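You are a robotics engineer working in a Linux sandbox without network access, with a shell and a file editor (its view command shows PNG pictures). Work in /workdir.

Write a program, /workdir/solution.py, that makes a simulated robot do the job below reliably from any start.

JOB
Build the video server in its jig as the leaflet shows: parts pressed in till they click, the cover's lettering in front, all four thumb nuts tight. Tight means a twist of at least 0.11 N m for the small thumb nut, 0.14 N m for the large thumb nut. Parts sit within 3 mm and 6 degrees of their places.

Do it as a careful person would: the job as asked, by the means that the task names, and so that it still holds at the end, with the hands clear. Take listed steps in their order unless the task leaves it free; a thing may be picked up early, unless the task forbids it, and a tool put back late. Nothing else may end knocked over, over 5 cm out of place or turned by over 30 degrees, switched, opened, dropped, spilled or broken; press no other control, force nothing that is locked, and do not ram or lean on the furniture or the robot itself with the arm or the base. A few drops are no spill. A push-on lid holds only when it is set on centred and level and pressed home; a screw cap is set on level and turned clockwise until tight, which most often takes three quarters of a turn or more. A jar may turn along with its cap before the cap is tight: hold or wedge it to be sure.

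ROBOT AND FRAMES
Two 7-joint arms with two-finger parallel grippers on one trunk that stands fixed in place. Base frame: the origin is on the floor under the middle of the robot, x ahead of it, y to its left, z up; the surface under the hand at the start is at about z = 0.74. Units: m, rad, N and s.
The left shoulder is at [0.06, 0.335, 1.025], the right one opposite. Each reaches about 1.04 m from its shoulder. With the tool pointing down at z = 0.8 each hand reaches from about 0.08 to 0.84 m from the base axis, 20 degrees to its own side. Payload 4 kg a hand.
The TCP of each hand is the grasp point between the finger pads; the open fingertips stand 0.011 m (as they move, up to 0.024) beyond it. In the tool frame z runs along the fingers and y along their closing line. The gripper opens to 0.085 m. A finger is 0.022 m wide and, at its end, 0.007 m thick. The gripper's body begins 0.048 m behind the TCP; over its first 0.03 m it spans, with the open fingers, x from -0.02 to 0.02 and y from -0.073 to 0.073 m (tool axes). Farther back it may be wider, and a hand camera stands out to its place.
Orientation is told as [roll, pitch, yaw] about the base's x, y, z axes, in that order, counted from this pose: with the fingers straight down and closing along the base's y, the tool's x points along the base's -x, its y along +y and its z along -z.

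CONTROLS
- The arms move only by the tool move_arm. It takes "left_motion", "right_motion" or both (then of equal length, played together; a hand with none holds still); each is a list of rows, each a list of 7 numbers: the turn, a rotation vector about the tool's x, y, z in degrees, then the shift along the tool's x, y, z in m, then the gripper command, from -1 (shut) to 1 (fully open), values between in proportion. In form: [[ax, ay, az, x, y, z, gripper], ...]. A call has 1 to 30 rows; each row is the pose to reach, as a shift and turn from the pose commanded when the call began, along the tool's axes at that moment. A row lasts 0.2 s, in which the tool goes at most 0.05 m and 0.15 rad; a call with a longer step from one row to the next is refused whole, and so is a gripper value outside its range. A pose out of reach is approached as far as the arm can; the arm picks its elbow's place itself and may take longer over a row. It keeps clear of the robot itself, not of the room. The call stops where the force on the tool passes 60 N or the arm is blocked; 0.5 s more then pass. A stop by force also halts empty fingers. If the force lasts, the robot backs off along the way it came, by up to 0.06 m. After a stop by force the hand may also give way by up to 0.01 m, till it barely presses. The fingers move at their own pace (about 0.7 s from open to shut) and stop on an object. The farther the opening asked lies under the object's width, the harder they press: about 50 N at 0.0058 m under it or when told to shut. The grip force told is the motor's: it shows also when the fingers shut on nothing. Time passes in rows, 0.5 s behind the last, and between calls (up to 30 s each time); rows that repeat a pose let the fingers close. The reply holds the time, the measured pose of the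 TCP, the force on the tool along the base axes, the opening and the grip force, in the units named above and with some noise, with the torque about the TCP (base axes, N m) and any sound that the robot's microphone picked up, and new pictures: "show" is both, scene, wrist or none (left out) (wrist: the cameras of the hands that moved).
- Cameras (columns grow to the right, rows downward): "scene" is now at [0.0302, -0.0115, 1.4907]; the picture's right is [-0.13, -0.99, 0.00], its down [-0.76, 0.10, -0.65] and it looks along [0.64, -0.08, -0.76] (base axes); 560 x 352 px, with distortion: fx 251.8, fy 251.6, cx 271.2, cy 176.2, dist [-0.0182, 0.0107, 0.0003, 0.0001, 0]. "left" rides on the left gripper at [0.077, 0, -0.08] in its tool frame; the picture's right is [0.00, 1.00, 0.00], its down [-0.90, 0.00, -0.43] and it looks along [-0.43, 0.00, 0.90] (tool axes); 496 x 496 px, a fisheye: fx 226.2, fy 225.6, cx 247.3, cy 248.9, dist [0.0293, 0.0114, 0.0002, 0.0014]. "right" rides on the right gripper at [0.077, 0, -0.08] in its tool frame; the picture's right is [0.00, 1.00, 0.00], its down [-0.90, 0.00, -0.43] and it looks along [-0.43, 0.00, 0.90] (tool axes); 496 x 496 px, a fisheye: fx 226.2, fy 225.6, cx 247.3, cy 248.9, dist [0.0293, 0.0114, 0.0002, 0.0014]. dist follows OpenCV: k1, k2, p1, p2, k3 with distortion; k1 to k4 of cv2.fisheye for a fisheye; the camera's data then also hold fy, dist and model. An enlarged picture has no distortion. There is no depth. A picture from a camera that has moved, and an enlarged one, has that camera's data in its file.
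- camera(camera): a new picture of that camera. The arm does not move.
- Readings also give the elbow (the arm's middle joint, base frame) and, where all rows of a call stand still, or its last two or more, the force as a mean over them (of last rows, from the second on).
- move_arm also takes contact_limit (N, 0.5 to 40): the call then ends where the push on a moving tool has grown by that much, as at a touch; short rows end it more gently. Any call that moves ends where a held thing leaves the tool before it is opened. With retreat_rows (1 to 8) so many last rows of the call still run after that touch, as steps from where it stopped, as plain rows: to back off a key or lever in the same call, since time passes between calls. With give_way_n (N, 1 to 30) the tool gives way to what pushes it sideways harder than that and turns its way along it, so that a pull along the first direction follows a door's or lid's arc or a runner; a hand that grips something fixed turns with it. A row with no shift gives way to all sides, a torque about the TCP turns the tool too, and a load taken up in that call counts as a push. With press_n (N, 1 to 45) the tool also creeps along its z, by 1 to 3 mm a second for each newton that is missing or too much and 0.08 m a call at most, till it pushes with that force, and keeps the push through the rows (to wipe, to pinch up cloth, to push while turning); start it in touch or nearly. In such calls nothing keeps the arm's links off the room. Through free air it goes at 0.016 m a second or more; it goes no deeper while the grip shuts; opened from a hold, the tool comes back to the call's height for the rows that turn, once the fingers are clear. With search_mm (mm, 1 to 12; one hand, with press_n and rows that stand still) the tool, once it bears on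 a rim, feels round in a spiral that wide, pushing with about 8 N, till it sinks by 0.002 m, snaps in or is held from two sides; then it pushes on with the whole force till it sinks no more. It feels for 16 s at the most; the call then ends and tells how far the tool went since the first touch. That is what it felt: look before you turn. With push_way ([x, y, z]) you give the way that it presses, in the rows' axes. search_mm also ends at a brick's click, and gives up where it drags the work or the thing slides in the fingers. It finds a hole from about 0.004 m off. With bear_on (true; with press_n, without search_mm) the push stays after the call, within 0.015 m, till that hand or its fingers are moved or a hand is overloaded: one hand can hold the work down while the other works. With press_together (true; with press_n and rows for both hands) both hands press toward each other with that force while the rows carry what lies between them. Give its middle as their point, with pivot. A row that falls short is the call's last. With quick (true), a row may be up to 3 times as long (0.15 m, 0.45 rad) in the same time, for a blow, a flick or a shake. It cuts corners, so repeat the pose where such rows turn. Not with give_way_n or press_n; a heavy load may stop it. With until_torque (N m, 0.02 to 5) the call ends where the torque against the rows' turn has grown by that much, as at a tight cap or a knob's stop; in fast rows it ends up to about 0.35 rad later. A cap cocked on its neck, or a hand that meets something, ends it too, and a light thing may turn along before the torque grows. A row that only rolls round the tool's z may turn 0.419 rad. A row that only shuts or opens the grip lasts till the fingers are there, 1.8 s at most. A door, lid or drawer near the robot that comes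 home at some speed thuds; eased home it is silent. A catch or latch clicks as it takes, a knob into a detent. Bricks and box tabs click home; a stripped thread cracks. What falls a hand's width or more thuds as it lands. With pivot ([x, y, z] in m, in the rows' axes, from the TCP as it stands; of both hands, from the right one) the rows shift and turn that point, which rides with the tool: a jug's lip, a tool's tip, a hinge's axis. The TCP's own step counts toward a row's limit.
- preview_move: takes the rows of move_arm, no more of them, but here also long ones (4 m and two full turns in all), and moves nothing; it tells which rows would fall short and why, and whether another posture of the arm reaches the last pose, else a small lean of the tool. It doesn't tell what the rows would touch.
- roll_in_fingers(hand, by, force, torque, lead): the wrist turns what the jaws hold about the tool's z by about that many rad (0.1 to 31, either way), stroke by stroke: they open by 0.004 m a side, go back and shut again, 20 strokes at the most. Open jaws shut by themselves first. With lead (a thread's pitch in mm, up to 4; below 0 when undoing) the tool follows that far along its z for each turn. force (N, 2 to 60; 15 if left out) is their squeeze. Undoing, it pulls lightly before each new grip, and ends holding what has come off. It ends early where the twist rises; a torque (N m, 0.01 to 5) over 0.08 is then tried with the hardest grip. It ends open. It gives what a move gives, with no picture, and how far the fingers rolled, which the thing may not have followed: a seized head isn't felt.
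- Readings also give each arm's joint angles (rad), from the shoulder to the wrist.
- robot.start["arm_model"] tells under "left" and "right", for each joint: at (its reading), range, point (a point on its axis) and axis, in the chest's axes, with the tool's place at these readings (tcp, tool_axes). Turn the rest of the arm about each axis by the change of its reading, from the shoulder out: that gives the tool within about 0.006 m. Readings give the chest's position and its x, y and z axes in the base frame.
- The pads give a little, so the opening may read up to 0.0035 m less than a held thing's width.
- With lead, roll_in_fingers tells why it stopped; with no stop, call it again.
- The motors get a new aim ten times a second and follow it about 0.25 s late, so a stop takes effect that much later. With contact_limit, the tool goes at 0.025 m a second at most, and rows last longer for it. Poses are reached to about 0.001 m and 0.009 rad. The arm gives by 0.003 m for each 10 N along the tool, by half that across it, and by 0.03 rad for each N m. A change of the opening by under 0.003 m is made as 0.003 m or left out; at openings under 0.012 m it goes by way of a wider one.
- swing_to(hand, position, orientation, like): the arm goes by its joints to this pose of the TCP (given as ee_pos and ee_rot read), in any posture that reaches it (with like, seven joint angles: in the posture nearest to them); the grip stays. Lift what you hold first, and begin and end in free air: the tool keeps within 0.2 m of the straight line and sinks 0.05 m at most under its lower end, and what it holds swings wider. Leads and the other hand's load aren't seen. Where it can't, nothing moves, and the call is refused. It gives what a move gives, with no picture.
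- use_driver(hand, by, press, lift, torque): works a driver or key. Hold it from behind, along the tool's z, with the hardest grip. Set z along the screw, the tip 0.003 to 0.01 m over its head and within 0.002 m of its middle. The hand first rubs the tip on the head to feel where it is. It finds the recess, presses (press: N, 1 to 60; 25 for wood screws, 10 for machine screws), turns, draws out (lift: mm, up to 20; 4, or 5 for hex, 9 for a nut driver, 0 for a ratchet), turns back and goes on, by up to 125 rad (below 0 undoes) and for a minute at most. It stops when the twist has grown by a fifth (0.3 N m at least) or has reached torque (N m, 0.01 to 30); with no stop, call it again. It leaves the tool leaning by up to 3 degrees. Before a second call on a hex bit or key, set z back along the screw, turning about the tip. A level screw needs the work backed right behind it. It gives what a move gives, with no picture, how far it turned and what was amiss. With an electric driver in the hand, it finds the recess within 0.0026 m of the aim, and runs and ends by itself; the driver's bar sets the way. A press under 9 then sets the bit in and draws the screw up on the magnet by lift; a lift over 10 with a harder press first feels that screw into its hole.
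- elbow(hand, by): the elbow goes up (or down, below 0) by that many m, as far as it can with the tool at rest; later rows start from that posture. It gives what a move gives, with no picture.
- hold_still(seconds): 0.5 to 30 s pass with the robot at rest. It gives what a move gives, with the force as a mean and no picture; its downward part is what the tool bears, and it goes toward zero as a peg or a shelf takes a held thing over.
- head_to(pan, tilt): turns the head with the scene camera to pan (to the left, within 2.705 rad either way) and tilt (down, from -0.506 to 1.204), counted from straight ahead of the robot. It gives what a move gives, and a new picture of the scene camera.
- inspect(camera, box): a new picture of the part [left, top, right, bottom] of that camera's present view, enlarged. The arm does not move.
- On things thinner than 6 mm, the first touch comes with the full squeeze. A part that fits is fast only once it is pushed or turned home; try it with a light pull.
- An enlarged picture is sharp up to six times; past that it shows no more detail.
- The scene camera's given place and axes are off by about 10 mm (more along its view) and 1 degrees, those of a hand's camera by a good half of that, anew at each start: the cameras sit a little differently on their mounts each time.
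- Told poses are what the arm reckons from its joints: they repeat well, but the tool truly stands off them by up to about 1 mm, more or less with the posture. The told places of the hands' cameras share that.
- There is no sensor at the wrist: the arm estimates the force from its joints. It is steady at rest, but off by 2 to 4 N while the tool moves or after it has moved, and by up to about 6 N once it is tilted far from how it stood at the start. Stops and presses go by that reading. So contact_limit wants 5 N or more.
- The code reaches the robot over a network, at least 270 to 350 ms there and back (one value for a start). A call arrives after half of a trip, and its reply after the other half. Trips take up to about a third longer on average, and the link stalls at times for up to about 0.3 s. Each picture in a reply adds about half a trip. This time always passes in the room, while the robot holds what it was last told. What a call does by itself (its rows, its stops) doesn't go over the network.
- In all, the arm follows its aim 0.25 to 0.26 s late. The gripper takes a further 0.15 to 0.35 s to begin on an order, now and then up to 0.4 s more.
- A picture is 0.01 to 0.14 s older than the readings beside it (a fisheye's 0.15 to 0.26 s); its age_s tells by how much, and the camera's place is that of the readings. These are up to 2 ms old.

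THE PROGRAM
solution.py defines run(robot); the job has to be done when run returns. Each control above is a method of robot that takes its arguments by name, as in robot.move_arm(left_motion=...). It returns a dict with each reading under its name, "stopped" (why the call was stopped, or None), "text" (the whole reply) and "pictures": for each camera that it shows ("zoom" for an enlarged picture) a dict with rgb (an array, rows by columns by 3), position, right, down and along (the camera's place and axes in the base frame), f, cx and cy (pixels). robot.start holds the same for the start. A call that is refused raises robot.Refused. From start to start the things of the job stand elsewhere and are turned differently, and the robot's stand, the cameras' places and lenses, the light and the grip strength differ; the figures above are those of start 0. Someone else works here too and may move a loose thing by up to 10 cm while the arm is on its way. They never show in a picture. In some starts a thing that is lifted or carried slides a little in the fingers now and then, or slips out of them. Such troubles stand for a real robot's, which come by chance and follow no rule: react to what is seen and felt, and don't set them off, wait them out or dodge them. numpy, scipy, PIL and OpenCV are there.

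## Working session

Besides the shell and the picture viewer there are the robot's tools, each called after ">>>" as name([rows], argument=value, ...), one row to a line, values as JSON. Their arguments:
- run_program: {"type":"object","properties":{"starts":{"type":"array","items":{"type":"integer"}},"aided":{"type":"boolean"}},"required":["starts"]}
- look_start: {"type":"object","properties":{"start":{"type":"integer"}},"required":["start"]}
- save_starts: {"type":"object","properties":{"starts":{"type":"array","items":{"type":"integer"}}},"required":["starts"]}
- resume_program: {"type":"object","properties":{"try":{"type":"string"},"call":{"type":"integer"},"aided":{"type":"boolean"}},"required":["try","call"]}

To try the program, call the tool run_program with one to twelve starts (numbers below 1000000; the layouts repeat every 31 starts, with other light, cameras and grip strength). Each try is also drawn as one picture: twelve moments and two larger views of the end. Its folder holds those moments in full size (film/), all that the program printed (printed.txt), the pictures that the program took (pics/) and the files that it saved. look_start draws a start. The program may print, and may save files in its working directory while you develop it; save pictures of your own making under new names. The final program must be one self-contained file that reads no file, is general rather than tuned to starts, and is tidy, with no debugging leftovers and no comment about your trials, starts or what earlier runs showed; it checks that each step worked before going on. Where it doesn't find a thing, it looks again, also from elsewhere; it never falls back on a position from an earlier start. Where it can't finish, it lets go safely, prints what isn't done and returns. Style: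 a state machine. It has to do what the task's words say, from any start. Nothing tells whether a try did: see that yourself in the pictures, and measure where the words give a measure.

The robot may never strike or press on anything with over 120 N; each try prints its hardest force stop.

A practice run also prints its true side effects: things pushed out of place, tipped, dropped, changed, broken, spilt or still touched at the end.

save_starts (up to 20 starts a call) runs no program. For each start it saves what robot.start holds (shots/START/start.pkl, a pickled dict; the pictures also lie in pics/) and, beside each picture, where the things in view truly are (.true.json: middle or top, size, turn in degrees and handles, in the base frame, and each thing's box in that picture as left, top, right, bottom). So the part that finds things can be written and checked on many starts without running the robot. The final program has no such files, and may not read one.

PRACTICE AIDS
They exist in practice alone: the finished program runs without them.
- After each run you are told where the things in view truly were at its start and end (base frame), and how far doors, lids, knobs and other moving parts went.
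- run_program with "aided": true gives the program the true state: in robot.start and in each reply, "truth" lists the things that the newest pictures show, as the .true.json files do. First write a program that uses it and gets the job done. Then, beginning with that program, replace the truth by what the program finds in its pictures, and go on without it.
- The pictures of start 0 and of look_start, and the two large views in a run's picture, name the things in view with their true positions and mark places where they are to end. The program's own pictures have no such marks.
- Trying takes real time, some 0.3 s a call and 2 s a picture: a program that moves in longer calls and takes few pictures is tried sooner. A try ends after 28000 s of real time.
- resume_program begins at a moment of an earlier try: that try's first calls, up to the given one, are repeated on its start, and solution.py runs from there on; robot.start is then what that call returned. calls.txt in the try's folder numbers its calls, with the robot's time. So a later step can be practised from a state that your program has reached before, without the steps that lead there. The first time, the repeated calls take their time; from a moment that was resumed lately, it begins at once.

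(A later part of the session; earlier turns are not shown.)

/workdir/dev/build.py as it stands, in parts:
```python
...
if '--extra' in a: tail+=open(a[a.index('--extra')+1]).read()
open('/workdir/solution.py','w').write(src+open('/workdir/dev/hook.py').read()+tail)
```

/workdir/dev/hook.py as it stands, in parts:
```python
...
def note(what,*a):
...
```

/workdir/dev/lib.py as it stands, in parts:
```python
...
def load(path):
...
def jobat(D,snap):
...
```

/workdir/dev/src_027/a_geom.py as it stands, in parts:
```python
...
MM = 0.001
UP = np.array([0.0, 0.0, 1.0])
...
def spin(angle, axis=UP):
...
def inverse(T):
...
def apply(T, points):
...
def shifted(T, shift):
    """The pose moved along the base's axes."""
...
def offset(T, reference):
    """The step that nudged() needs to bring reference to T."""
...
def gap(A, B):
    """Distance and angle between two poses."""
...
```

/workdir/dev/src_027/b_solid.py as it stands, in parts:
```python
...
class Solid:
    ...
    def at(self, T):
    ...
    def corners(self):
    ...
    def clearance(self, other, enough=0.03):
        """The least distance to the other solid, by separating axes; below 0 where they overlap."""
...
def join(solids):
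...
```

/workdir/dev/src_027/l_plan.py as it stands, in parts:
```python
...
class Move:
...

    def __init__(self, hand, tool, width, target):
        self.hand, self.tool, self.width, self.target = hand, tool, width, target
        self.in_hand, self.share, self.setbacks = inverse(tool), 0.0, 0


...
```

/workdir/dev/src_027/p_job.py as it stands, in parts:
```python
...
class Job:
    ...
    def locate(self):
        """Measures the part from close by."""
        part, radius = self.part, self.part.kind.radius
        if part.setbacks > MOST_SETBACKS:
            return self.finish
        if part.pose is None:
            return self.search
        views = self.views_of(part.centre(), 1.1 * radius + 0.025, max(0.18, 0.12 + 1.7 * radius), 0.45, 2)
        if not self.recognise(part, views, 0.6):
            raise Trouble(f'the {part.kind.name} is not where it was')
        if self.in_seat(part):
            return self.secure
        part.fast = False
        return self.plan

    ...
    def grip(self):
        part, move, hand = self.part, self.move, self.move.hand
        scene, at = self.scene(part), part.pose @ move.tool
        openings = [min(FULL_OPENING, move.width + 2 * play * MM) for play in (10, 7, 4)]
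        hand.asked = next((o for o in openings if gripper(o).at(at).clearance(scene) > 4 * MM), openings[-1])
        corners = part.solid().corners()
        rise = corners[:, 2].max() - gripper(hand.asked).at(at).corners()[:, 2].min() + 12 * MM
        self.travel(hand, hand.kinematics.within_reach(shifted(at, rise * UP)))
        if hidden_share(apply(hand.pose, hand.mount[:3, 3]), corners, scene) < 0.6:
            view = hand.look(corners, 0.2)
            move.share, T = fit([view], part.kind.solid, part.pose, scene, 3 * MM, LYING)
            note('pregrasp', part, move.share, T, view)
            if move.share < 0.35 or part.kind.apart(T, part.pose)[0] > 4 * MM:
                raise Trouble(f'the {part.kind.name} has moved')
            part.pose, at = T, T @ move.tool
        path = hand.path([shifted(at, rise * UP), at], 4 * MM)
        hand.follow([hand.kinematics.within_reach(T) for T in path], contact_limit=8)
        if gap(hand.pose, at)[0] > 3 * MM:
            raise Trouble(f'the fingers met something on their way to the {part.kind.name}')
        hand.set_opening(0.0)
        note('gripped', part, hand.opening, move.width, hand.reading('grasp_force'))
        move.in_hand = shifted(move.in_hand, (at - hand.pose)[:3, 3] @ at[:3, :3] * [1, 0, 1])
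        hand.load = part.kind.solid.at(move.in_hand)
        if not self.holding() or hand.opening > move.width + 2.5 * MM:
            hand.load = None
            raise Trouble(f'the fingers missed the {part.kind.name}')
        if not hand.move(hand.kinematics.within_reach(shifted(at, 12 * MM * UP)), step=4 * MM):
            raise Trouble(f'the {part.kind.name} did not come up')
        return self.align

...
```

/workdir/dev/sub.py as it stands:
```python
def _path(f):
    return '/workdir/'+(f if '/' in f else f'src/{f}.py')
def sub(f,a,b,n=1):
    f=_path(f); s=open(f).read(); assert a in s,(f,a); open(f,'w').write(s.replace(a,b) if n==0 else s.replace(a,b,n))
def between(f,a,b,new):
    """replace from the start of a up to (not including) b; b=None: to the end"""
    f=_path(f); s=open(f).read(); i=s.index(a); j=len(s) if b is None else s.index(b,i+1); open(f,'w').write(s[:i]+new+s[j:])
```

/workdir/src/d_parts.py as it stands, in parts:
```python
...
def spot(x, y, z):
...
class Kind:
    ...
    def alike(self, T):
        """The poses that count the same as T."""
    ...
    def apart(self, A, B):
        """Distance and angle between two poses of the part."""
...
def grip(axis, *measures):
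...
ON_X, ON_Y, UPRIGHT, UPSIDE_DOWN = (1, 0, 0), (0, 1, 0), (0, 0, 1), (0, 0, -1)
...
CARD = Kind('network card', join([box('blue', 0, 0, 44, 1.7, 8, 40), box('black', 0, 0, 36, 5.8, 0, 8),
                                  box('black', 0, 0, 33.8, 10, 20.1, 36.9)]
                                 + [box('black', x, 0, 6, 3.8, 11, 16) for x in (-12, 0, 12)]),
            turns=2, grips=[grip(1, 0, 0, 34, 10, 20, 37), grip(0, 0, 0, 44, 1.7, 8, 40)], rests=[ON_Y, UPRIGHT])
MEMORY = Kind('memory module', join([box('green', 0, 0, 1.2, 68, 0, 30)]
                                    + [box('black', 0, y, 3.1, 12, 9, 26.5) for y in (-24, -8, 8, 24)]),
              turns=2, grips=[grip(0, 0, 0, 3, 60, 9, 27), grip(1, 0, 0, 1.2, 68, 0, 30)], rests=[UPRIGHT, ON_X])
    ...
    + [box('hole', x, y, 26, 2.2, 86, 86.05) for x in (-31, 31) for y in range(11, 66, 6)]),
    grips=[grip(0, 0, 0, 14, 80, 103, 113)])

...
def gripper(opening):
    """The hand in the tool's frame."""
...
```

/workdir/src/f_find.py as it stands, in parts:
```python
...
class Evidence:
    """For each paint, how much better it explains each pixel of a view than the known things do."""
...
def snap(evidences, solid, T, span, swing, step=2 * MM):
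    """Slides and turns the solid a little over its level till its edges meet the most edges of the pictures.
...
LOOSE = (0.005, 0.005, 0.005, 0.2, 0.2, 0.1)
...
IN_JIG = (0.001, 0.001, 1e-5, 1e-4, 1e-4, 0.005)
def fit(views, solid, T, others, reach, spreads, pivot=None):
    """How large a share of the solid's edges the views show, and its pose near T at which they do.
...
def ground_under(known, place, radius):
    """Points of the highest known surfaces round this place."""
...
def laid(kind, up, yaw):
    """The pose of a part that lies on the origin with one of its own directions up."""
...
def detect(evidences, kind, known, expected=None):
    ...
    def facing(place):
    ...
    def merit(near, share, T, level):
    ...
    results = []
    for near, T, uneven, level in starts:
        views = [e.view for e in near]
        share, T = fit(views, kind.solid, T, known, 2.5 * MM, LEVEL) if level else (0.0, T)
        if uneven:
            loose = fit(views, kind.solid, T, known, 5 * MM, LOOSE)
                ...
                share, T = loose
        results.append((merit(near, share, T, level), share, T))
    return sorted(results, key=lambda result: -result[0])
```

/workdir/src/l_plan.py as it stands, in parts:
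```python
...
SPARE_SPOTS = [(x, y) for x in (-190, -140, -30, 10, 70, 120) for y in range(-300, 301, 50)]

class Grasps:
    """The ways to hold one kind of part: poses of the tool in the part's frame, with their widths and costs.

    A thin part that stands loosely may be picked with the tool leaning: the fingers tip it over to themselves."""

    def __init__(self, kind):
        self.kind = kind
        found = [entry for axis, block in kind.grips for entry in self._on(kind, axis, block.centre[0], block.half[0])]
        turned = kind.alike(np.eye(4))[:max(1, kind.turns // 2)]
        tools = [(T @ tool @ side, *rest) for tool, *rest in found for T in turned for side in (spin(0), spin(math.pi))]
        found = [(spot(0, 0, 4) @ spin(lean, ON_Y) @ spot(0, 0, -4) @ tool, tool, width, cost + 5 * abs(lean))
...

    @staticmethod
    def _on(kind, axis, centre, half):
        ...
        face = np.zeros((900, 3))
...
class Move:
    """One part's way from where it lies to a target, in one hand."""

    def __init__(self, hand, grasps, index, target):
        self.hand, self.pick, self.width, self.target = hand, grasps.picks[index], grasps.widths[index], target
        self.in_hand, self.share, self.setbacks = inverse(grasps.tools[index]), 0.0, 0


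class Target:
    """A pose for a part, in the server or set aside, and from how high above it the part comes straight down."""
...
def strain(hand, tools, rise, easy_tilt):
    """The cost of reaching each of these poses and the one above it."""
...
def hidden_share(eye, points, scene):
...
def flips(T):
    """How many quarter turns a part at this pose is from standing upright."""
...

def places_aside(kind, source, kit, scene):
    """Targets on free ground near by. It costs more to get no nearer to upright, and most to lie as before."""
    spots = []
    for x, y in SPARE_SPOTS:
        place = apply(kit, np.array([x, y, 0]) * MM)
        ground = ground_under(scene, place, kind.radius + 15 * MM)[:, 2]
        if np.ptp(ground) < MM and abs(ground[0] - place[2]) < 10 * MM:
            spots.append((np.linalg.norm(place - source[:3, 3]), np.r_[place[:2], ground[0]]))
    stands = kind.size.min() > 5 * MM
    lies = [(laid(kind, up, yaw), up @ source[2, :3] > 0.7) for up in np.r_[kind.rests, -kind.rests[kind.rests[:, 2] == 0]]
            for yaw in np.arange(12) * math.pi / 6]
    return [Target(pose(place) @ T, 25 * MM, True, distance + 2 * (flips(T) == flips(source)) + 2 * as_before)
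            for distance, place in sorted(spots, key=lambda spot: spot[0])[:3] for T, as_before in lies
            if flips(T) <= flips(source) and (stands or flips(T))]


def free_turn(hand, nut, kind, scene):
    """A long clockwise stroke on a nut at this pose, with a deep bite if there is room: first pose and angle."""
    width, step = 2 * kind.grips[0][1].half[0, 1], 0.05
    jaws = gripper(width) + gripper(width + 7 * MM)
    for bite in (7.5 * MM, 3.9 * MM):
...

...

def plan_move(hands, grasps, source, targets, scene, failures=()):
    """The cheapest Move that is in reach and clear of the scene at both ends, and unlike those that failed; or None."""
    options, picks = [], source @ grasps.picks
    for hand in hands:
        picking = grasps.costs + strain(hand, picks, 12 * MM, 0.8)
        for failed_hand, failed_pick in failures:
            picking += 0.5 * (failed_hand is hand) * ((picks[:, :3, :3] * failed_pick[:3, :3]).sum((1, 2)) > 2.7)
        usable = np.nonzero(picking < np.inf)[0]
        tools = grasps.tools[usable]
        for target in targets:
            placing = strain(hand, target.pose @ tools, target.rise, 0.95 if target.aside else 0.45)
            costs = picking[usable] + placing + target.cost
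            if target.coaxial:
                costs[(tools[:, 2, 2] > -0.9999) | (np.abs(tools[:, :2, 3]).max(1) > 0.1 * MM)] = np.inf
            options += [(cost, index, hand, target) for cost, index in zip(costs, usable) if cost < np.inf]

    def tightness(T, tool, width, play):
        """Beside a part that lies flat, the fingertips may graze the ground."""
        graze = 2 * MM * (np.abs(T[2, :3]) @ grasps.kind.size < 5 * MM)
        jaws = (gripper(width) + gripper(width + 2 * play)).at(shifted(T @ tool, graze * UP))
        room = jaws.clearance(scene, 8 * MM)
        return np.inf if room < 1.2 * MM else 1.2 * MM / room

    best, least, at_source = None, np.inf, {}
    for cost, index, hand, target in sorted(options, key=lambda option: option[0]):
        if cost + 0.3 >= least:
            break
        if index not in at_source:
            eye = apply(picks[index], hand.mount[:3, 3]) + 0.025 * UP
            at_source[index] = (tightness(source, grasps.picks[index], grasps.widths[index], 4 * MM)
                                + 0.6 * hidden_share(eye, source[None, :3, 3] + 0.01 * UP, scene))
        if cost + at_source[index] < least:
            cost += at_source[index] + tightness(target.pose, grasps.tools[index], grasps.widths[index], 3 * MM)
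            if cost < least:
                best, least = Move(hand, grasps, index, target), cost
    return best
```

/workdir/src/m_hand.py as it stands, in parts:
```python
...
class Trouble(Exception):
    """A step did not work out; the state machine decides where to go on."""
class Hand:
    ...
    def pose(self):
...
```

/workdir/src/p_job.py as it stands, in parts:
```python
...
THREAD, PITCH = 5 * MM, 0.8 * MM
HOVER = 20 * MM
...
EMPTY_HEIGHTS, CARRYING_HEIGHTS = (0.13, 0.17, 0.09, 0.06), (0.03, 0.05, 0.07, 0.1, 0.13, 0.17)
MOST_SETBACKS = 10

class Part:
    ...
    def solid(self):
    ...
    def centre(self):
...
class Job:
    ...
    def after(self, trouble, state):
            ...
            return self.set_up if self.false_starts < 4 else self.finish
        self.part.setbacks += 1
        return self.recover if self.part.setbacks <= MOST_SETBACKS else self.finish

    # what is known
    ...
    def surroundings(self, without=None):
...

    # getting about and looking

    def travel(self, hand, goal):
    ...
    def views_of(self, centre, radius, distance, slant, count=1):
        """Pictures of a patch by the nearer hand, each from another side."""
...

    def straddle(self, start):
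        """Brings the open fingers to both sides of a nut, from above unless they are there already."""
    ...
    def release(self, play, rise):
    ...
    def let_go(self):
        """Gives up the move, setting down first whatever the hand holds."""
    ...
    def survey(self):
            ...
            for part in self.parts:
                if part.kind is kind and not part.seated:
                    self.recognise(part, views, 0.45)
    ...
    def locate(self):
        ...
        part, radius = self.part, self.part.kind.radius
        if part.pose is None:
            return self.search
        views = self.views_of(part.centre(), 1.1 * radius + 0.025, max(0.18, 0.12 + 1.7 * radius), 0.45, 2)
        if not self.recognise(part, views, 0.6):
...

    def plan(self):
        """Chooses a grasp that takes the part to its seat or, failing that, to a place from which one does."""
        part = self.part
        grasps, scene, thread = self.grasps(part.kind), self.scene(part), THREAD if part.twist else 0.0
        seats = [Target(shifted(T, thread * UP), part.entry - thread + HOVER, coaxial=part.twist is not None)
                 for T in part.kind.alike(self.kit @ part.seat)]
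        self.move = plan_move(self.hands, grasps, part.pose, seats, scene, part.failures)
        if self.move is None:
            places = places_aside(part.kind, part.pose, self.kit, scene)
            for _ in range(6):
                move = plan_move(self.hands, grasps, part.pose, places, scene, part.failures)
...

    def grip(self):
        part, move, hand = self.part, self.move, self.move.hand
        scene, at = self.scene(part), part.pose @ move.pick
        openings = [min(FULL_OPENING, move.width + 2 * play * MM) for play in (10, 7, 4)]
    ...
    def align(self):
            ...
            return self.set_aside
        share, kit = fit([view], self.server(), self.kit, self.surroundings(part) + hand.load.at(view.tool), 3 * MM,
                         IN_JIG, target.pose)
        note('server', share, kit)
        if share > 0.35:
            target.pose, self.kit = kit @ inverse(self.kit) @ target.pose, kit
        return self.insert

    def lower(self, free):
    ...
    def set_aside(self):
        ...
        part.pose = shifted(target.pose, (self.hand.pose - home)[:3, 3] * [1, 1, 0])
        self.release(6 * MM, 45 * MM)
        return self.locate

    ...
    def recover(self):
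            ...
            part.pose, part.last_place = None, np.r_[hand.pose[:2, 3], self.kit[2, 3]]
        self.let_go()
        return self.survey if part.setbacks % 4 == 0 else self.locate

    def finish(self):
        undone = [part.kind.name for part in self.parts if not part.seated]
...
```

```bash
cd /workdir && cp -r src dev/src_028 && cat > dev/p.py <<'EOF'
exec(open('/workdir/dev/sub.py').read())
between('l_plan','class Grasps','    @staticmethod','''class Grasps:
    """The ways to hold one kind of part: poses of the tool in the part's frame, with their widths and costs."""

    def __init__(self, kind):
        found = [entry for axis, block in kind.grips for entry in self._on(kind, axis, block.centre[0], block.half[0])]
        turned = kind.alike(np.eye(4))[:max(1, kind.turns // 2)]
        found = [(T @ tool @ side, *rest) for tool, *rest in found for T in turned for side in (spin(0), spin(math.pi))]
        self.tools, self.widths, self.costs = (np.array(column) for column in zip(*found))

''')
sub('l_plan','''    def __init__(self, hand, grasps, index, target):
        self.hand, self.pick, self.width, self.target = hand, grasps.picks[index], grasps.widths[index], target
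        self.in_hand, self.share, self.setbacks = inverse(grasps.tools[index]), 0.0, 0''','''    def __init__(self, hand, tool, width, target):
        self.hand, self.tool, self.width, self.target = hand, tool, width, target
        self.in_hand, self.share, self.setbacks = inverse(tool), 0.0, 0''')
between('l_plan','def places_aside','def free_turn','''def places_aside(kind, source, kit, scene):
    """Three lists of targets on free ground near by: nearer to upright, on another side, and lying as before."""
    spots = []
    for x, y in SPARE_SPOTS:
        place = apply(kit, np.array([x, y, 0]) * MM)
        ground = ground_under(scene, place, kind.radius + 15 * MM)[:, 2]
        if np.ptp(ground) < MM and abs(ground[0] - place[2]) < 10 * MM:
            spots.append((np.linalg.norm(place - source[:3, 3]), np.r_[place[:2], ground[0]]))
    lists = [], [], []
    for up in np.r_[kind.rests, -kind.rests[kind.rests[:, 2] == 0]]:
        lies = [laid(kind, up, yaw) for yaw in np.arange(12) * math.pi / 6]
        gain, topples = flips(source) - flips(lies[0]), up[2] and kind.size.min() < 5 * MM
        if gain >= 0 and not topples:
            lists[0 if gain else 1 + int(up @ source[2, :3] > 0.7)].extend(
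                Target(pose(place) @ T, 25 * MM, True, distance)
                for distance, place in sorted(spots, key=lambda spot: spot[0])[:3] for T in lies)
    return lists


''')
between('l_plan','def plan_move',None,'''def plan_move(hands, grasps, source, targets, scene, failures=()):
    """The cheapest Move that is in reach and clear of the scene at both ends, and unlike those that failed; or None."""
    options, picks = [], source @ grasps.tools
    for hand in hands:
        picking = grasps.costs + strain(hand, picks, 12 * MM, 0.8)
        for failed_hand, failed_pick in failures:
            picking += 0.5 * (failed_hand is hand) * ((picks[:, :3, :3] * failed_pick[:3, :3]).sum((1, 2)) > 2.7)
        usable = np.nonzero(picking < np.inf)[0]
        tools = grasps.tools[usable]
        for target in targets:
            placing = strain(hand, target.pose @ tools, target.rise, 0.95 if target.aside else 0.45)
            costs = picking[usable] + placing + target.cost
            if target.coaxial:
                costs[(tools[:, 2, 2] > -0.9999) | (np.abs(tools[:, :2, 3]).max(1) > 0.1 * MM)] = np.inf
            options += [(cost, index, hand, target) for cost, index in zip(costs, usable) if cost < np.inf]

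    def tightness(tool, width, play, most_lift):
        """At a cost, the fingertips may graze the ground, or let a part go a little above it."""
        jaws = gripper(width) + gripper(width + 2 * play)
        for lift in np.arange(0, most_lift + MM, 2 * MM):
            room = jaws.at(shifted(tool, lift * UP)).clearance(scene, 8 * MM)
            if not -most_lift < room + lift < lift + 1.2 * MM:
                break
        return np.inf if room < 1.2 * MM else 1.2 * MM / room + lift / (2.5 * MM)

    best, least, at_source = None, np.inf, {}
    for cost, index, hand, target in sorted(options, key=lambda option: option[0]):
        if cost + 0.3 >= least:
            break
        tool, width = grasps.tools[index], grasps.widths[index]
        if index not in at_source:
            at_source[index] = tightness(picks[index], width, 4 * MM, 2 * MM)
            if at_source[index] < np.inf:
                eye = apply(picks[index], hand.mount[:3, 3]) + 0.025 * UP
                at_source[index] += 0.6 * hidden_share(eye, source[None, :3, 3] + 0.01 * UP, scene)
        if cost + at_source[index] < least:
            cost += at_source[index] + tightness(target.pose @ tool, width, 3 * MM, 6 * MM * target.aside)
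            if cost < least:
                best, least = Move(hand, tool, width, target), cost
    return best
''')
sub('p_job','move.pick','move.tool',0)
sub('dev/hook.py','m.pick','m.tool',0)
between('p_job','    def plan(self','    def grip(self','''    def plan(self):
        """Chooses a grasp that takes the part to its seat, or to the first of as few places on the way as may be."""
        part = self.part
        self.move = next(filter(None, (self.first_move(part.pose, stops, part.failures) for stops in range(4))), None)
        note('plan', part, self.move)
        if self.move is None:
            raise Trouble(f'there is no way to hold the {part.kind.name}')
        return self.grip

''')
sub('p_job','''    # getting about and looking
''','''    def first_move(self, source, stops, failures=()):
        """The first Move of a way from the source to the seat on which the part is set down so often; or None."""
        part = self.part
        grasps, scene, thread = self.grasps(part.kind), self.scene(part), THREAD if part.twist else 0.0
        if not stops:
            seats = [Target(shifted(T, thread * UP), part.entry - thread + HOVER, coaxial=part.twist is not None)
                     for T in part.kind.alike(self.kit @ part.seat)]
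            return plan_move(self.hands, grasps, source, seats, scene, failures)
        for places in places_aside(part.kind, source, self.kit, scene)[:3 if source is part.pose else 2]:
            for _ in range(3):
                move = plan_move(self.hands, grasps, source, places, scene, failures)
                if move is None:
                    break
                if self.first_move(move.target.pose, stops - 1):
                    return move
                places = [place for place in places if part.kind.apart(place.pose, move.target.pose)[1] > 0.7]
        return None

    # getting about and looking
''')
sub('p_job','''        if part.pose is None:
            return self.search
''','''        if part.setbacks > MOST_SETBACKS:
            return self.finish
        if part.pose is None:
            return self.search
''')
sub('p_job','MOST_SETBACKS = 10','MOST_SETBACKS = 14')
sub('p_job','''        self.release(6 * MM, 45 * MM)
''','''        part.setbacks += 1
        self.release(6 * MM, 45 * MM)
''')
sub('p_job',"if part.kind is kind and not part.seated:","if part.kind is kind and not part.seated and part is not self.part:")
sub('p_job','''        share, kit = fit([view], self.server(), self.kit, self.surroundings(part) + hand.load.at(view.tool), 3 * MM,
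                         IN_JIG, target.pose)
        note('server', share, kit)
        if share > 0.35:
            target.pose, self.kit = kit @ inverse(self.kit) @ target.pose, kit
        return self.insert
''','''        target.pose = self.measure_server(view, target.pose, hand.load.at(view.tool)) @ target.pose
        return self.insert
''')
sub('p_job','''    def straddle(self''','''    def measure_server(self, view, pivot, *held):
        """Finds the server afresh, since the kit can slide on the table. Returns how it has moved."""
        server, others = self.server(), join([self.surroundings(self.part), *held])
        share, kit = fit([view], server, self.kit, others, 3 * MM, IN_JIG, pivot)
        snapped = snap([Evidence(view, others + view.hand)], server, self.kit, 14 * MM, 0.04)[1]
        if gap(snapped @ inverse(self.kit) @ pivot, kit @ inverse(self.kit) @ pivot)[0] > 2.5 * MM:
            slid = fit([view], server, snapped, others, 3 * MM, IN_JIG, pivot)
            note('server slid', share, slid[0], offset(slid[1], kit) * 1000)
            if slid[0] > share + 0.07:
                share, kit = slid
        note('server', share, kit)
        moved = kit @ inverse(self.kit) if share > 0.35 else np.eye(4)
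        self.kit = moved @ self.kit
        return moved

    def straddle(self''')
sub('p_job','''        self.let_go()
        return self.survey if''','''        self.let_go()
        for view in self.views_of(self.kit[:3, 3], 0.125, 0.28, 0.3):
            self.measure_server(view, self.kit)
        return self.survey if''')
sub('f_find','''        results.append((merit(near, share, T, level), share, T))
    return''','''        results.append((merit(near, share, T, level), share, T))
    if results and UPSIDE_DOWN in map(tuple, kind.rests):
        T = max(results, key=lambda result: result[0])[2] @ pose(kind.middle) @ spin(math.pi, ON_X) @ pose(-kind.middle)
        near = facing(apply(T, kind.middle))
        if near and abs(T[2, 2]) < 0.99:
            share, T = fit([e.view for e in near], kind.solid, T, known, 4 * MM, LOOSE)
            results.append((merit(near, share, T, False), share, T))
    return''')
EOF
python dev/p.py && sed -i 's/m\.pick/m.tool/g; s/for run in (.023_start0.,.023_start8.):/for run in sys.argv[1:]:/' dev/t.py && cat dev/t.py && timeout 500 python dev/t.py 028_start8 028_start19 | cut -c1-170
```

```text
exec(open('/workdir/dev/lib.py').read())
for run in sys.argv[1:]:
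    D=pickle.load(open(f'/workdir/runs/{run}/dev.pkl','rb'))
    for (c,s),snap in D['states'].items():
        if s=='plan':
            snap['move']=None
            J=jobat(D,snap); t=time.time()
            try: J.plan()
            except Trouble as e: print(e)
            m=J.move; part=J.part
            print(run,c,part.kind.name,*((m.hand.name,'tool',m.tool[:3,3]*1000,'z',m.tool[:3,2],'y',m.tool[:3,1],'w',round(m.width*1000,1),'aside' if m.target.aside else '',[round(float(np.degrees(np.arccos(-(T@m.tool)[2,2].clip(-1,1))))) for T in (part.pose,m.target.pose)]) if m else ('NONE',)),round(time.time()-t,1))
028_start8 77 main board right tool [-15.2015   0.      27.8317] z [ 0.2588  0.     -0.9659] y [0. 1. 0.] w 46.0  [15, 15] 0.8
028_start8 99 small thumb nut left tool [-0.     -0.     28.0842] z [ 0.  0. -1.] y [-0.5    0.866  0.   ] w 15.0  [0, 0] 0.4
028_start8 145 small thumb nut left tool [-0.     -0.     30.0842] z [ 0.  0. -1.] y [-0.866  0.5    0.   ] w 15.0  [0, 0] 0.3
028_start8 202 power block left tool [ 0.     17.1064 40.1242] z [ 0.    -0.5   -0.866] y [1. 0. 0.] w 32.0  [60, 30] 0.2
028_start8 226 network card left tool [ 0.     20.3054 17.4225] z [ 0.     -0.9914  0.1305] y [1. 0. 0.] w 44.0 aside [8, 8] 1.1
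028_start8 246 network card left tool [ 0.     16.0507 51.8006] z [ 0.    -0.5   -0.866] y [1. 0. 0.] w 44.0  [60, 30] 0.2
028_start8 267 network card right tool [ 0.     21.752  36.7463] z [ 0.     -0.9239 -0.3827] y [-1. -0.  0.] w 44.0 aside [23, 68] 0.6
028_start8 289 network card left tool [-0.      0.     41.0056] z [ 0.  0. -1.] y [0. 1. 0.] w 10.0  [0, 0] 0.2
028_start8 316 memory module left tool [-0.      0.     33.2731] z [ 0.  0. -1.] y [0. 1. 0.] w 68.0  [0, 0] 0.5
028_start8 347 heat sink right tool [25.7055  0.     36.0213] z [-0.5    0.    -0.866] y [0. 1. 0.] w 40.0  [30, 30] 1.3
028_start8 367 heat sink right tool [25.7055  0.     36.0213] z [-0.5    0.    -0.866] y [0. 1. 0.] w 40.0  [30, 30] 1.3
028_start8 391 cooling fan right tool [-0.     -1.2445 26.4447] z [-0.     -0.1305 -0.9914] y [ 1. -0. -0.] w 40.0  [12, 7] 0.5
028_start8 417 disk cage right tool [26.41    0.     36.9603] z [ 0.  0. -1.] y [ 0. -1.  0.] w 52.0  [1, 0] 0.4
028_start8 442 small disk right tool [24.38    0.     80.0592] z [ 0.  0. -1.] y [0. 1. 0.] w 15.0  [0, 0] 0.6
028_start8 467 small disk right tool [-0.      0.     89.5592] z [ 0.  0. -1.] y [ 0. -1.  0.] w 15.0  [0, 0] 0.7
028_start8 494 server cover left tool [  0.       1.3388 118.1691] z [ 0.     -0.1305 -0.9914] y [1. 0. 0.] w 14.0  [8, 7] 0.4
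028_start8 518 large thumb nut right tool [-0.     -0.     26.9589] z [ 0.  0. -1.] y [ 0.866 -0.5    0.   ] w 18.6  [0, 0] 0.2
028_start8 568 large thumb nut right tool [-0.     -0.     26.9589] z [ 0.  0. -1.] y [-1.  0.  0.] w 18.6  [0, 0] 0.1
028_start19 77 main board right tool [-15.2015   0.      27.8317] z [ 0.2588  0.     -0.9659] y [0. 1. 0.] w 46.0  [15, 15] 0.8
028_start19 99 small thumb nut right tool [-0.     -0.     28.0842] z [ 0.  0. -1.] y [ 1. -0.  0.] w 15.0  [0, 0] 0.3
028_start19 147 small thumb nut left tool [ 0.     -0.     30.0842] z [-0.  0. -1.] y [-0.5   -0.866  0.   ] w 15.0  [0, 0] 0.5
028_start19 201 power block left tool [-12.5732   0.      44.1045] z [ 0.2588  0.     -0.9659] y [0. 1. 0.] w 20.0  [15, 15] 0.6
028_start19 230 network card left tool [ 0.     15.3007 50.5016] z [ 0.    -0.5   -0.866] y [1. 0. 0.] w 44.0  [60, 30] 0.2
028_start19 251 network card left tool [-0.      0.     41.0056] z [ 0.  0. -1.] y [0. 1. 0.] w 10.0  [0, 0] 0.2
028_start19 278 memory module left tool [-0.      0.     33.2731] z [ 0.  0. -1.] y [0. 1. 0.] w 68.0  [0, 0] 0.5
028_start19 300 memory module left tool [ 0.      0.     47.4063] z [ 0. -0. -1.] y [-1. -0.  0.] w 3.0  [1, 0] 0.5
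028_start19 361 memory module right tool [  0.     -10.65    37.9063] z [ 0. -0. -1.] y [-1. -0.  0.] w 3.0  [1, 0] 0.3
028_start19 405 memory module right tool [ 0.      0.     37.9063] z [ 0. -0. -1.] y [-1. -0.  0.] w 3.0  [8, 0] 0.3
028_start19 468 memory module right tool [ 0.      0.     37.9063] z [ 0. -0. -1.] y [-1. -0.  0.] w 3.0  [0, 0] 0.3
there is no way to hold the memory module
028_start19 491 memory module NONE 45.6
```

```bash
cd /workdir && cat > dev/p.py <<'EOF'
exec(open('/workdir/dev/sub.py').read())
between('l_plan','            if not -most_lift','    best, least','''            if room > 1.2 * MM:
                return 1.2 * MM / room + lift / (2.5 * MM)
            if room + most_lift - lift < 1.2 * MM:
                break
        return np.inf

''')
EOF
python dev/p.py; cat > dev/t2.py <<'EOF'
exec(open('/workdir/dev/lib.py').read())
D=pickle.load(open(f'/workdir/runs/028_start8/dev.pkl','rb'))
sn=D['states'][246,'plan']; sn['move']=None; J=jobat(D,sn); J.plan(); m=J.move; part=J.part; scene=J.scene(part)
for T in (part.pose,m.target.pose):
    g=gripper(m.width).at(T@m.tool)
    print([round(g[i:i+1].clearance(scene)*1000,1) for i in range(len(g))])
G=J.grasps(CARD)
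for t,w,c in zip(G.tools,G.widths,G.costs):
    if w>0.04 and np.allclose(t[:3,:3],m.tool[:3,:3]): print(t[:3,3]*1000,round(c,2),[round(gripper(w).at(T@t).clearance(scene)*1000,1) for T in (part.pose,m.target.pose)])
EOF
python dev/t2.py
```

```text
[np.float64(-0.3), np.float64(6.4), np.float64(15.0), np.float64(11.3), np.float64(18.8), 30.0, np.float64(-0.4), np.float64(6.3), np.float64(14.9), np.float64(11.2), np.float64(18.6), np.float64(20.1), np.float64(26.6), 30.0, 30.0, np.float64(18.4), 30.0, 30.0, 30.0]
[np.float64(18.9), np.float64(24.5), 30.0, 30.0, 30.0, 30.0, np.float64(20.9), np.float64(28.6), 30.0, 30.0, 30.0, 30.0, 30.0, 30.0, np.float64(26.6), 30.0, np.float64(12.0), 30.0, 30.0]
[ 0.     16.0507 51.8006] 4.43 [np.float64(-0.4), np.float64(12.0)]
[ 0.     15.3007 50.5016] 3.73 [np.float64(-1.2), np.float64(10.5)]
[ 0.     14.3007 48.7695] 3.26 [np.float64(-2.2), np.float64(8.5)]
[ 0.     13.3007 47.0375] 2.99 [np.float64(-3.2), np.float64(6.5)]
[ 0.     11.3007 43.5734] 2.69 [np.float64(-5.2), np.float64(2.5)]
[ 0.      7.8007 37.5112] 2.45 [np.float64(-8.7), np.float64(-2.4)]
```

```bash
cd /workdir && cat > dev/p.py <<'EOF'
exec(open('/workdir/dev/sub.py').read())
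sub('l_plan','''def plan_move(hands, grasps, source, targets, scene, failures=()):
    """The cheapest Move that is in reach and clear of the scene at both ends, and unlike those that failed; or None."""''','''def plan_move(hands, grasps, source, targets, scene, limit, failures=()):
    """The cheapest Move under the limit that is in reach and clear of the scene at both ends, or None.

    It costs more to pick in a way that has failed before."""''')
sub('l_plan','best, least, at_source = None, np.inf, {}','best, least, at_source = None, limit, {}')
sub('l_plan','''                best, least = Move(hand, tool, width, target), cost
''','''                best, least = Move(hand, tool, width, target), cost
    note('cost', least)
''')
sub('p_job','def first_move(self, source, stops, failures=()):','def first_move(self, source, stops, limit, failures=()):')
sub('p_job','seats, scene, failures)','seats, scene, limit, failures)')
sub('p_job','places, scene, failures)','places, scene, limit, failures)')
sub('p_job','stops - 1):','stops - 1, limit):')
sub('p_job','''        self.move = next(filter(None, (self.first_move(part.pose, stops, part.failures) for stops in range(4))), None)
''','''        moves = (self.first_move(part.pose, stops, limit, part.failures) for stops, limit in WAYS)
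        self.move = next(filter(None, moves), None)
''')
sub('p_job','MOST_SETBACKS =','WAYS = ((0, 6), (1, 6), (0, 8), (1, 9), (0, 12), (2, 9), (1, 12), (2, 12), (3, 12))\nMOST_SETBACKS =')
EOF
python dev/p.py; sed -i 's/^for run in sys/def note(w,*a):\n    global COST\n    if w=="cost": COST.append(round(float(a[0]),1))\nfor run in sys/; s/J=jobat(D,snap); t=/COST=[]; J=jobat(D,snap); t=/; s/round(time.time()-t,1))/round(time.time()-t,1),COST[-6:])/' dev/t.py; timeout 500 python dev/t.py 028_start8 023_start0 | cut -c10-190
```

```text
8 77 main board right tool [-15.2015   0.      27.8317] z [ 0.2588  0.     -0.9659] y [0. 1. 0.] w 46.0  [15, 15] 0.7 [2.7]
8 99 small thumb nut left tool [-0.     -0.     28.0842] z [ 0.  0. -1.] y [-0.5    0.866  0.   ] w 15.0  [0, 0] 0.4 [1.9]
8 145 small thumb nut left tool [-0.     -0.     30.0842] z [ 0.  0. -1.] y [-0.866  0.5    0.   ] w 15.0  [0, 0] 0.3 [2.2]
8 202 power block left tool [ 0.     17.1064 40.1242] z [ 0.    -0.5   -0.866] y [1. 0. 0.] w 32.0  [60, 30] 0.2 [5.1]
8 226 network card left tool [ 0.     20.3054 17.4225] z [ 0.     -0.9914  0.1305] y [1. 0. 0.] w 44.0 aside [8, 8] 2.8 [6.0, 8.0, 9.0, 9.0, 5.1, 8.5]
8 246 network card left tool [ 0.     20.6144 32.3768] z [ 0.    -0.866 -0.5  ] y [-1. -0.  0.] w 44.0 aside [30, 60] 3.4 [6.0, 4.7, 6.0, 8.0, 6.5, 0.7]
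8 267 network card right tool [ 0.     21.752  36.7463] z [ 0.     -0.9239 -0.3827] y [-1. -0.  0.] w 44.0 aside [23, 68] 2.9 [6.0, 4.6, 6.0, 8.0, 6.4, 0.7]
8 289 network card left tool [-0.      0.     41.0056] z [ 0.  0. -1.] y [0. 1. 0.] w 10.0  [0, 0] 0.2 [0.7]
8 316 memory module left tool [-0.      0.     33.2731] z [ 0.  0. -1.] y [0. 1. 0.] w 68.0  [0, 0] 0.5 [3.2]
8 347 heat sink right tool [25.7055  0.     36.0213] z [-0.5    0.    -0.866] y [0. 1. 0.] w 40.0  [30, 30] 1.3 [4.4]
8 367 heat sink right tool [25.7055  0.     36.0213] z [-0.5    0.    -0.866] y [0. 1. 0.] w 40.0  [30, 30] 1.2 [4.4]
8 391 cooling fan right tool [-0.     -1.2445 26.4447] z [-0.     -0.1305 -0.9914] y [ 1. -0. -0.] w 40.0  [12, 7] 0.5 [1.7]
8 417 disk cage right tool [26.41    0.     36.9603] z [ 0.  0. -1.] y [ 0. -1.  0.] w 52.0  [1, 0] 0.4 [1.8]
8 442 small disk right tool [24.38    0.     80.0592] z [ 0.  0. -1.] y [0. 1. 0.] w 15.0  [0, 0] 0.6 [1.5]
8 467 small disk right tool [-0.      0.     89.5592] z [ 0.  0. -1.] y [ 0. -1.  0.] w 15.0  [0, 0] 0.7 [2.0]
8 494 server cover left tool [  0.       1.3388 118.1691] z [ 0.     -0.1305 -0.9914] y [1. 0. 0.] w 14.0  [8, 7] 0.3 [0.9]
8 518 large thumb nut right tool [-0.     -0.     26.9589] z [ 0.  0. -1.] y [ 0.866 -0.5    0.   ] w 18.6  [0, 0] 0.2 [1.5]
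8 568 large thumb nut right tool [-0.     -0.     26.9589] z [ 0.  0. -1.] y [-1.  0.  0.] w 18.6  [0, 0] 0.1 [1.5]
0 55 main board right tool [42.      6.3833 30.5677] z [ 0. -0. -1.] y [1. 0. 0.] w 16.0  [0, 0] 0.7 [2.1]
0 74 small thumb nut left tool [-0.      0.     28.0842] z [ 0.  0. -1.] y [0. 1. 0.] w 15.0  [0, 0] 0.4 [1.9]
0 112 small thumb nut right tool [-0.     -0.     30.0842] z [ 0.  0. -1.] y [ 1. -0.  0.] w 15.0  [0, 0] 0.3 [2.0]
0 164 power block left tool [ 0.      9.7843 44.519 ] z [ 0.     -0.2588 -0.9659] y [1. 0. 0.] w 32.0  [51, 15] 0.3 [3.6]
0 187 network card left tool [ 0.     21.7541 29.2745] z [ 0.     -0.9239 -0.3827] y [-1. -0.  0.] w 44.0 aside [35, 68] 1.9 [6.0, 4.3, 6.0, 8.0, 6.8, 0.7]
0 203 network card left tool [-0.      0.     41.0056] z [ 0.  0. -1.] y [0. 1. 0.] w 10.0  [0, 0] 0.2 [0.7]
0 227 memory module left tool [-0.      0.     33.2731] z [ 0.  0. -1.] y [ 0. -1.  0.] w 68.0  [1, 0] 0.5 [3.2]
0 242 memory module right tool [ 0.      0.     37.9063] z [ 0. -0. -1.] y [1. 0. 0.] w 3.0  [0, 0] 0.3 [0.8]
0 265 heat sink right tool [25.7055  0.     36.0213] z [-0.5    0.    -0.866] y [0. 1. 0.] w 40.0  [30, 30] 1.2 [4.5]
0 295 cooling fan right tool [-0.     0.    27.183] z [ 0.  0. -1.] y [ 0. -1.  0.] w 40.0  [0, 0] 0.4 [1.5]
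0 319 disk cage right tool [33.6678  0.     37.9354] z [ 0.1305  0.     -0.9914] y [ 0. -1.  0.] w 52.0  [8, 7] 0.4 [2.0]
0 350 small disk right tool [-24.38     0.      80.0592] z [ 0.  0. -1.] y [ 0. -1.  0.] w 15.0  [0, 0] 0.5 [1.5]
0 372 small disk right tool [-0.      0.     89.5592] z [ 0.  0. -1.] y [0. 1. 0.] w 15.0  [0, 0] 0.7 [2.0]
0 393 server cover left tool [  0.       1.3388 118.1691] z [ 0.     -0.1305 -0.9914] y [1. 0. 0.] w 14.0  [8, 8] 0.4 [1.0]
0 412 large thumb nut right tool [-0.     -0.     28.9589] z [ 0.  0. -1.] y [ 0.5   -0.866  0.   ] w 18.6  [0, 0] 0.2 [1.7]
0 451 large thumb nut right tool [-0.     -0.     26.9589] z [ 0.  0. -1.] y [-1.  0.  0.] w 18.6  [0, 0] 0.1 [1.5]
```

```bash
cd /workdir && cat > dev/p.py <<'EOF'
exec(open('/workdir/dev/sub.py').read())
sub('p_job','WAYS = ((0, 6), (1, 6), (0, 8), (1, 9), (0, 12), (2, 9), (1, 12), (2, 12), (3, 12))\n','')
sub('p_job',"for stops, limit in WAYS)","for limit in (7.5, 12) for stops in range(4))")
sub('d_parts',"grips=[grip(0, 0, 0, 14, 80, 103, 113)])","grips=[grip(0, 0, 0, 14, 80, 103, 113)], rests=[UPRIGHT, ON_X])")
EOF
python dev/p.py; cat > dev/t3.py <<'EOF'
exec(open('/workdir/dev/lib.py').read())
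COST=[]
def note(w,*a):
    if w=='cost': COST.append(round(float(a[0]),1))
D=pickle.load(open(f'/workdir/runs/028_start8/dev.pkl','rb'))
seen=set(); rng=np.random.default_rng(0); G=functools.lru_cache(None)(Grasps)
for (c,s),sn in D['states'].items():
    if s!='plan': continue
    sn['move']=None; J=jobat(D,sn); J.grasps=G; part=J.part; kind=part.kind
    if kind in seen or (sys.argv[1:] and not any(a in kind.name for a in sys.argv[1:])): continue
    seen.add(kind); scene=J.scene(part); home=part.pose
    for up in kind.rests:
        if up[2]==1 and kind is not MEMORY: continue
        if up[2]==1: continue
        for k in range(4):
            for _ in range(500):
                p=home[:3,3]+(J.kit[:3,3]-home[:3,3])*rng.uniform(0,0.7)+np.r_[rng.normal(0,0.05,2),0]; p[2]=J.kit[2,3]
                T=pose(p)@laid(kind,up*(rng.choice([1,-1]) if up[2]==0 else 1),rng.uniform(0,6.3))
                if kind.solid.at(shifted(T,UP*0.003)).clearance(scene)>0.002 and abs(apply(inverse(J.kit),p)[0]-75*MM)<0.14: break
            part.pose=T; out=[]; t=time.time()
            for step in range(5):
                try: J.plan()
                except Trouble as e: out.append('NONE'); break
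                m=J.move
                out.append(f"{m.hand.name[0]} w{m.width*1000:.0f} {[round(float(np.degrees(np.arccos(-(U@m.tool)[2,2].clip(-1,1))))) for U in (part.pose,m.target.pose)]}".replace(', ','/')+f" lowest {[round(float((gripper(m.width).at(U@m.tool).corners()[:,2].min()-J.kit[2,3])*1000),1) for U in (part.pose,m.target.pose)]}")
                if not m.target.aside: break
                part.pose=m.target.pose
            print(kind.name,up,np.round(apply(inverse(J.kit),p)[:2]*1000),' -> '.join(out),round(time.time()-t),flush=True)
EOF
timeout 560 python dev/t3.py nut power memory
```

```text
small thumb nut [ 0.  0. -1.] [ -7. 143.] r w15 [23/68] lowest [1.4, -3.7] -> l w15 [37/52] lowest [2.7, -7.0] -> l w15 [0/0] lowest [4.3, 20.4] 6
small thumb nut [ 0.  0. -1.] [ 18. 151.] l w15 [30/60] lowest [0.1, -0.4] -> l w15 [52/38] lowest [0.6, 1.8] -> l w15 [0/0] lowest [4.3, 20.4] 8
small thumb nut [ 0.  0. -1.] [ 27. 192.] l w15 [0/0] lowest [3.4, 3.9] -> r w15 [30/60] lowest [0.6, -0.4] -> l w15 [52/38] lowest [0.6, 1.8] -> l w15 [0/0] lowest [4.3, 20.4] 22
small thumb nut [ 0.  0. -1.] [ -7. 171.] r w15 [23/68] lowest [1.4, -3.7] -> l w15 [38/52] lowest [2.7, -7.0] -> l w15 [0/0] lowest [4.3, 20.4] 8
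small thumb nut [1. 0. 0.] [ 76. 187.] NONE 4
small thumb nut [1. 0. 0.] [ 73. 173.] NONE 4
small thumb nut [1. 0. 0.] [ 20. 174.] r w15 [22/68] lowest [3.0, -5.6] -> l w15 [0/0] lowest [4.4, 20.4] 1
small thumb nut [1. 0. 0.] [-33. 146.] l w15 [37/52] lowest [2.3, -7.1] -> l w15 [0/0] lowest [4.2, 20.4] 1
power block [0. 1. 0.] [ -9. 311.] l w32 [60/30] lowest [6.0, 26.3] 0
power block [0. 1. 0.] [ 25. 184.] r w32 [22/68] lowest [5.5, 3.3] -> l w32 [0/0] lowest [17.1, 28.4] 1
power block [0. 1. 0.] [ 35. 303.] l w32 [7/8] lowest [6.5, 7.2] -> l w32 [60/30] lowest [6.7, 26.3] 0
power block [0. 1. 0.] [-38. 151.] l w32 [60/30] lowest [6.0, 26.3] 0
power block [1. 0. 0.] [ 80. 203.] l w20 [23/23] lowest [25.2, 25.6] -> l w20 [22/68] lowest [21.9, 4.0] -> l w32 [0/0] lowest [17.2, 28.4] 3
power block [1. 0. 0.] [ 47. 290.] l w20 [23/68] lowest [8.6, 6.5] -> l w32 [0/0] lowest [17.4, 28.4] 1
power block [1. 0. 0.] [ -9. 161.] r w20 [22/68] lowest [23.3, 4.6] -> r w32 [0/0] lowest [17.1, 28.4] 1
power block [1. 0. 0.] [-12. 134.] r w20 [37/52] lowest [7.8, 6.6] -> l w32 [0/0] lowest [17.1, 28.4] 1
power block [ 0.  0. -1.] [ -4. 262.] r w20 [30/60] lowest [7.2, 8.6] -> l w20 [38/52] lowest [8.4, 0.3] -> l w32 [0/0] lowest [17.2, 28.4] 4
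power block [ 0.  0. -1.] [ 18. 399.] l w20 [38/52] lowest [1.0, 6.2] -> l w20 [38/52] lowest [8.5, 6.8] -> l w32 [0/0] lowest [17.4, 28.4] 4
power block [ 0.  0. -1.] [  2. 276.] l w20 [30/60] lowest [7.2, 8.7] -> l w20 [38/52] lowest [8.5, 6.8] -> l w32 [0/0] lowest [17.4, 28.4] 5
power block [ 0.  0. -1.] [-61. 226.] r w20 [30/60] lowest [7.2, 8.6] -> l w20 [37/52] lowest [8.4, 0.3] -> l w32 [0/0] lowest [17.2, 28.4] 5
memory module [1. 0. 0.] [  4. 152.] NONE 3
memory module [1. 0. 0.] [-40. 168.] NONE 2
memory module [1. 0. 0.] [-16. 197.] NONE 2
memory module [1. 0. 0.] [ -1. 157.] NONE 3
large thumb nut [ 0.  0. -1.] [  40. -176.] r w19 [0/0] lowest [4.4, 3.7] -> r w19 [38/53] lowest [-1.1, -4.9] -> r w19 [22/68] lowest [5.7, -5.7] -> r w19 [0/0] lowest [2.2, 97.1] 17
large thumb nut [ 0.  0. -1.] [ -30. -208.] l w19 [30/60] lowest [1.0, 0.4] -> r w19 [30/60] lowest [3.3, -3.1] -> r w19 [0/0] lowest [2.1, 97.1] 11
large thumb nut [ 0.  0. -1.] [  67. -219.] r w19 [38/53] lowest [-0.4, 1.6] -> r w19 [52/38] lowest [1.6, 1.6] -> r w19 [0/0] lowest [2.4, 97.1] 11
large thumb nut [ 0.  0. -1.] [ -13. -165.] r w19 [38/53] lowest [-0.4, 1.5] -> r w19 [23/68] lowest [5.7, -5.7] -> r w19 [0/0] lowest [2.2, 97.1] 4
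large thumb nut [1. 0. 0.] [  69. -137.] r w19 [30/30] lowest [1.1, 0.6] -> r w19 [22/68] lowest [5.9, -5.6] -> r w19 [0/0] lowest [2.3, 97.1] 4
large thumb nut [1. 0. 0.] [  -4. -157.] r w19 [30/30] lowest [1.1, 0.5] -> r w19 [52/38] lowest [-4.8, 1.5] -> r w19 [0/0] lowest [2.3, 97.1] 5
large thumb nut [1. 0. 0.] [116. -56.] NONE 7
large thumb nut [1. 0. 0.] [  70. -206.] r w19 [52/38] lowest [2.2, 1.5] -> r w19 [0/0] lowest [2.3, 97.1] 1
```

```bash
cd /workdir && timeout 570 python dev/t3.py card sink fan cage disk cover
```

```text
network card [0. 1. 0.] [ 17. 161.] NONE 4
network card [0. 1. 0.] [-11. 173.] r w44 [22/68] lowest [1.0, 14.7] -> r w10 [0/0] lowest [17.1, 28.2] 0
network card [0. 1. 0.] [-29. 290.] l w44 [22/68] lowest [2.4, 15.5] -> l w10 [0/0] lowest [17.4, 28.2] 0
network card [0. 1. 0.] [ 11. 230.] r w44 [22/68] lowest [2.4, 15.4] -> l w10 [0/0] lowest [17.2, 28.2] 1
heat sink [1. 0. 0.] [ 91. -94.] l w40 [60/30] lowest [25.1, 24.7] 0
heat sink [1. 0. 0.] [ 116. -111.] r w40 [60/30] lowest [25.1, 24.7] 0
heat sink [1. 0. 0.] [163. -51.] r w40 [37/52] lowest [7.9, -1.3] -> r w40 [30/30] lowest [10.4, 24.7] 4
heat sink [1. 0. 0.] [121. -91.] r w40 [30/60] lowest [13.3, 4.9] -> r w40 [30/30] lowest [10.4, 24.7] 4
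heat sink [0. 1. 0.] [ 90. -52.] r w40 [0/0] lowest [19.3, 19.2] -> l w40 [45/45] lowest [8.7, 4.6] -> r w40 [30/30] lowest [10.9, 24.7] 5
heat sink [0. 1. 0.] [ 139. -129.] l w40 [45/45] lowest [8.9, 4.6] -> r w40 [30/30] lowest [10.9, 24.7] 3
heat sink [0. 1. 0.] [ 148. -100.] r w40 [38/52] lowest [7.8, -1.3] -> r w40 [30/30] lowest [10.4, 24.7] 3
heat sink [0. 1. 0.] [113. -54.] r w40 [37/52] lowest [7.8, 6.8] -> r w40 [30/30] lowest [11.0, 24.7] 3
heat sink [ 0.  0. -1.] [ 127. -123.] r w40 [38/53] lowest [8.7, 5.6] -> r w40 [30/60] lowest [13.0, 4.9] -> r w40 [30/30] lowest [10.4, 24.7] 7
heat sink [ 0.  0. -1.] [ 94. -39.] r w40 [37/53] lowest [8.7, 5.7] -> r w40 [22/68] lowest [21.9, 3.1] -> r w40 [30/30] lowest [10.4, 24.7] 8
heat sink [ 0.  0. -1.] [ 98. -40.] l w40 [45/45] lowest [9.9, 8.6] -> r w40 [38/52] lowest [7.6, -1.3] -> r w40 [30/30] lowest [10.4, 24.7] 7
heat sink [ 0.  0. -1.] [119. -67.] l w40 [45/45] lowest [9.9, 8.6] -> r w40 [37/52] lowest [7.6, -1.3] -> r w40 [30/30] lowest [10.4, 24.7] 7
cooling fan [ 0.  0. -1.] [  77. -378.] r w40 [38/53] lowest [2.8, 4.8] -> l w40 [60/30] lowest [7.3, 36.9] 1
cooling fan [ 0.  0. -1.] [ -48. -217.] r w40 [38/53] lowest [2.8, 4.9] -> r w40 [30/60] lowest [21.0, 2.5] -> r w40 [0/0] lowest [4.1, 38.4] 7
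cooling fan [ 0.  0. -1.] [  68. -263.] r w40 [0/0] lowest [4.9, 3.9] -> r w40 [38/52] lowest [1.7, 4.8] -> l w40 [60/30] lowest [7.3, 36.9] 5
cooling fan [ 0.  0. -1.] [ 181. -388.] r w40 [38/52] lowest [-0.8, 10.8] -> r w40 [60/30] lowest [7.2, 36.9] 1
cooling fan [1. 0. 0.] [  84. -107.] l w40 [22/68] lowest [26.7, -2.3] -> r w40 [0/0] lowest [4.1, 38.4] 2
cooling fan [1. 0. 0.] [  87. -353.] r w40 [23/23] lowest [24.9, 23.8] -> r w40 [60/30] lowest [7.2, 36.9] 1
cooling fan [1. 0. 0.] [ 173. -401.] r w40 [22/68] lowest [26.7, -2.5] -> r w40 [0/0] lowest [3.8, 38.4] 1
cooling fan [1. 0. 0.] [  79. -272.] r w40 [60/30] lowest [8.3, 36.9] 0
disk cage [0. 1. 0.] [160. -81.] NONE 1
disk cage [0. 1. 0.] [ 163. -143.] NONE 1
disk cage [0. 1. 0.] [ 133. -194.] NONE 1
disk cage [0. 1. 0.] [149. -77.] NONE 1
disk cage [ 0.  0. -1.] [ 121. -139.] NONE 4
disk cage [ 0.  0. -1.] [ 164. -148.] NONE 4
disk cage [ 0.  0. -1.] [ 124. -137.] NONE 4
disk cage [ 0.  0. -1.] [149. -72.] NONE 3
small disk [0. 1. 0.] [ 122. -134.] r w70 [38/52] lowest [3.3, 14.2] -> l w15 [60/30] lowest [30.1, 57.9] 1
small disk [0. 1. 0.] [ 113. -186.] r w70 [38/53] lowest [3.3, 14.1] -> l w15 [60/30] lowest [29.9, 57.9] 0
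small disk [0. 1. 0.] [ 102. -189.] r w70 [30/60] lowest [5.6, 24.7] -> l w15 [60/30] lowest [29.9, 57.9] 0
small disk [0. 1. 0.] [ 120. -129.] r w70 [38/52] lowest [3.3, 14.2] -> l w15 [60/30] lowest [30.1, 57.9] 0
small disk [1. 0. 0.] [  13. -286.] r w15 [22/68] lowest [44.9, 49.0] -> r w15 [0/0] lowest [46.4, 63.2] 0
small disk [1. 0. 0.] [ 136. -176.] l w15 [60/30] lowest [64.4, 57.9] 0
small disk [1. 0. 0.] [ 130. -130.] r w15 [60/30] lowest [64.4, 57.9] 0
small disk [1. 0. 0.] [ 110. -122.] r w15 [60/30] lowest [62.2, 36.7] 0
server cover [1. 0. 0.] [168.  56.] NONE 1
server cover [1. 0. 0.] [170. 248.] NONE 0
server cover [1. 0. 0.] [ 23. 111.] NONE 0
server cover [1. 0. 0.] [61. 93.] NONE 0
```

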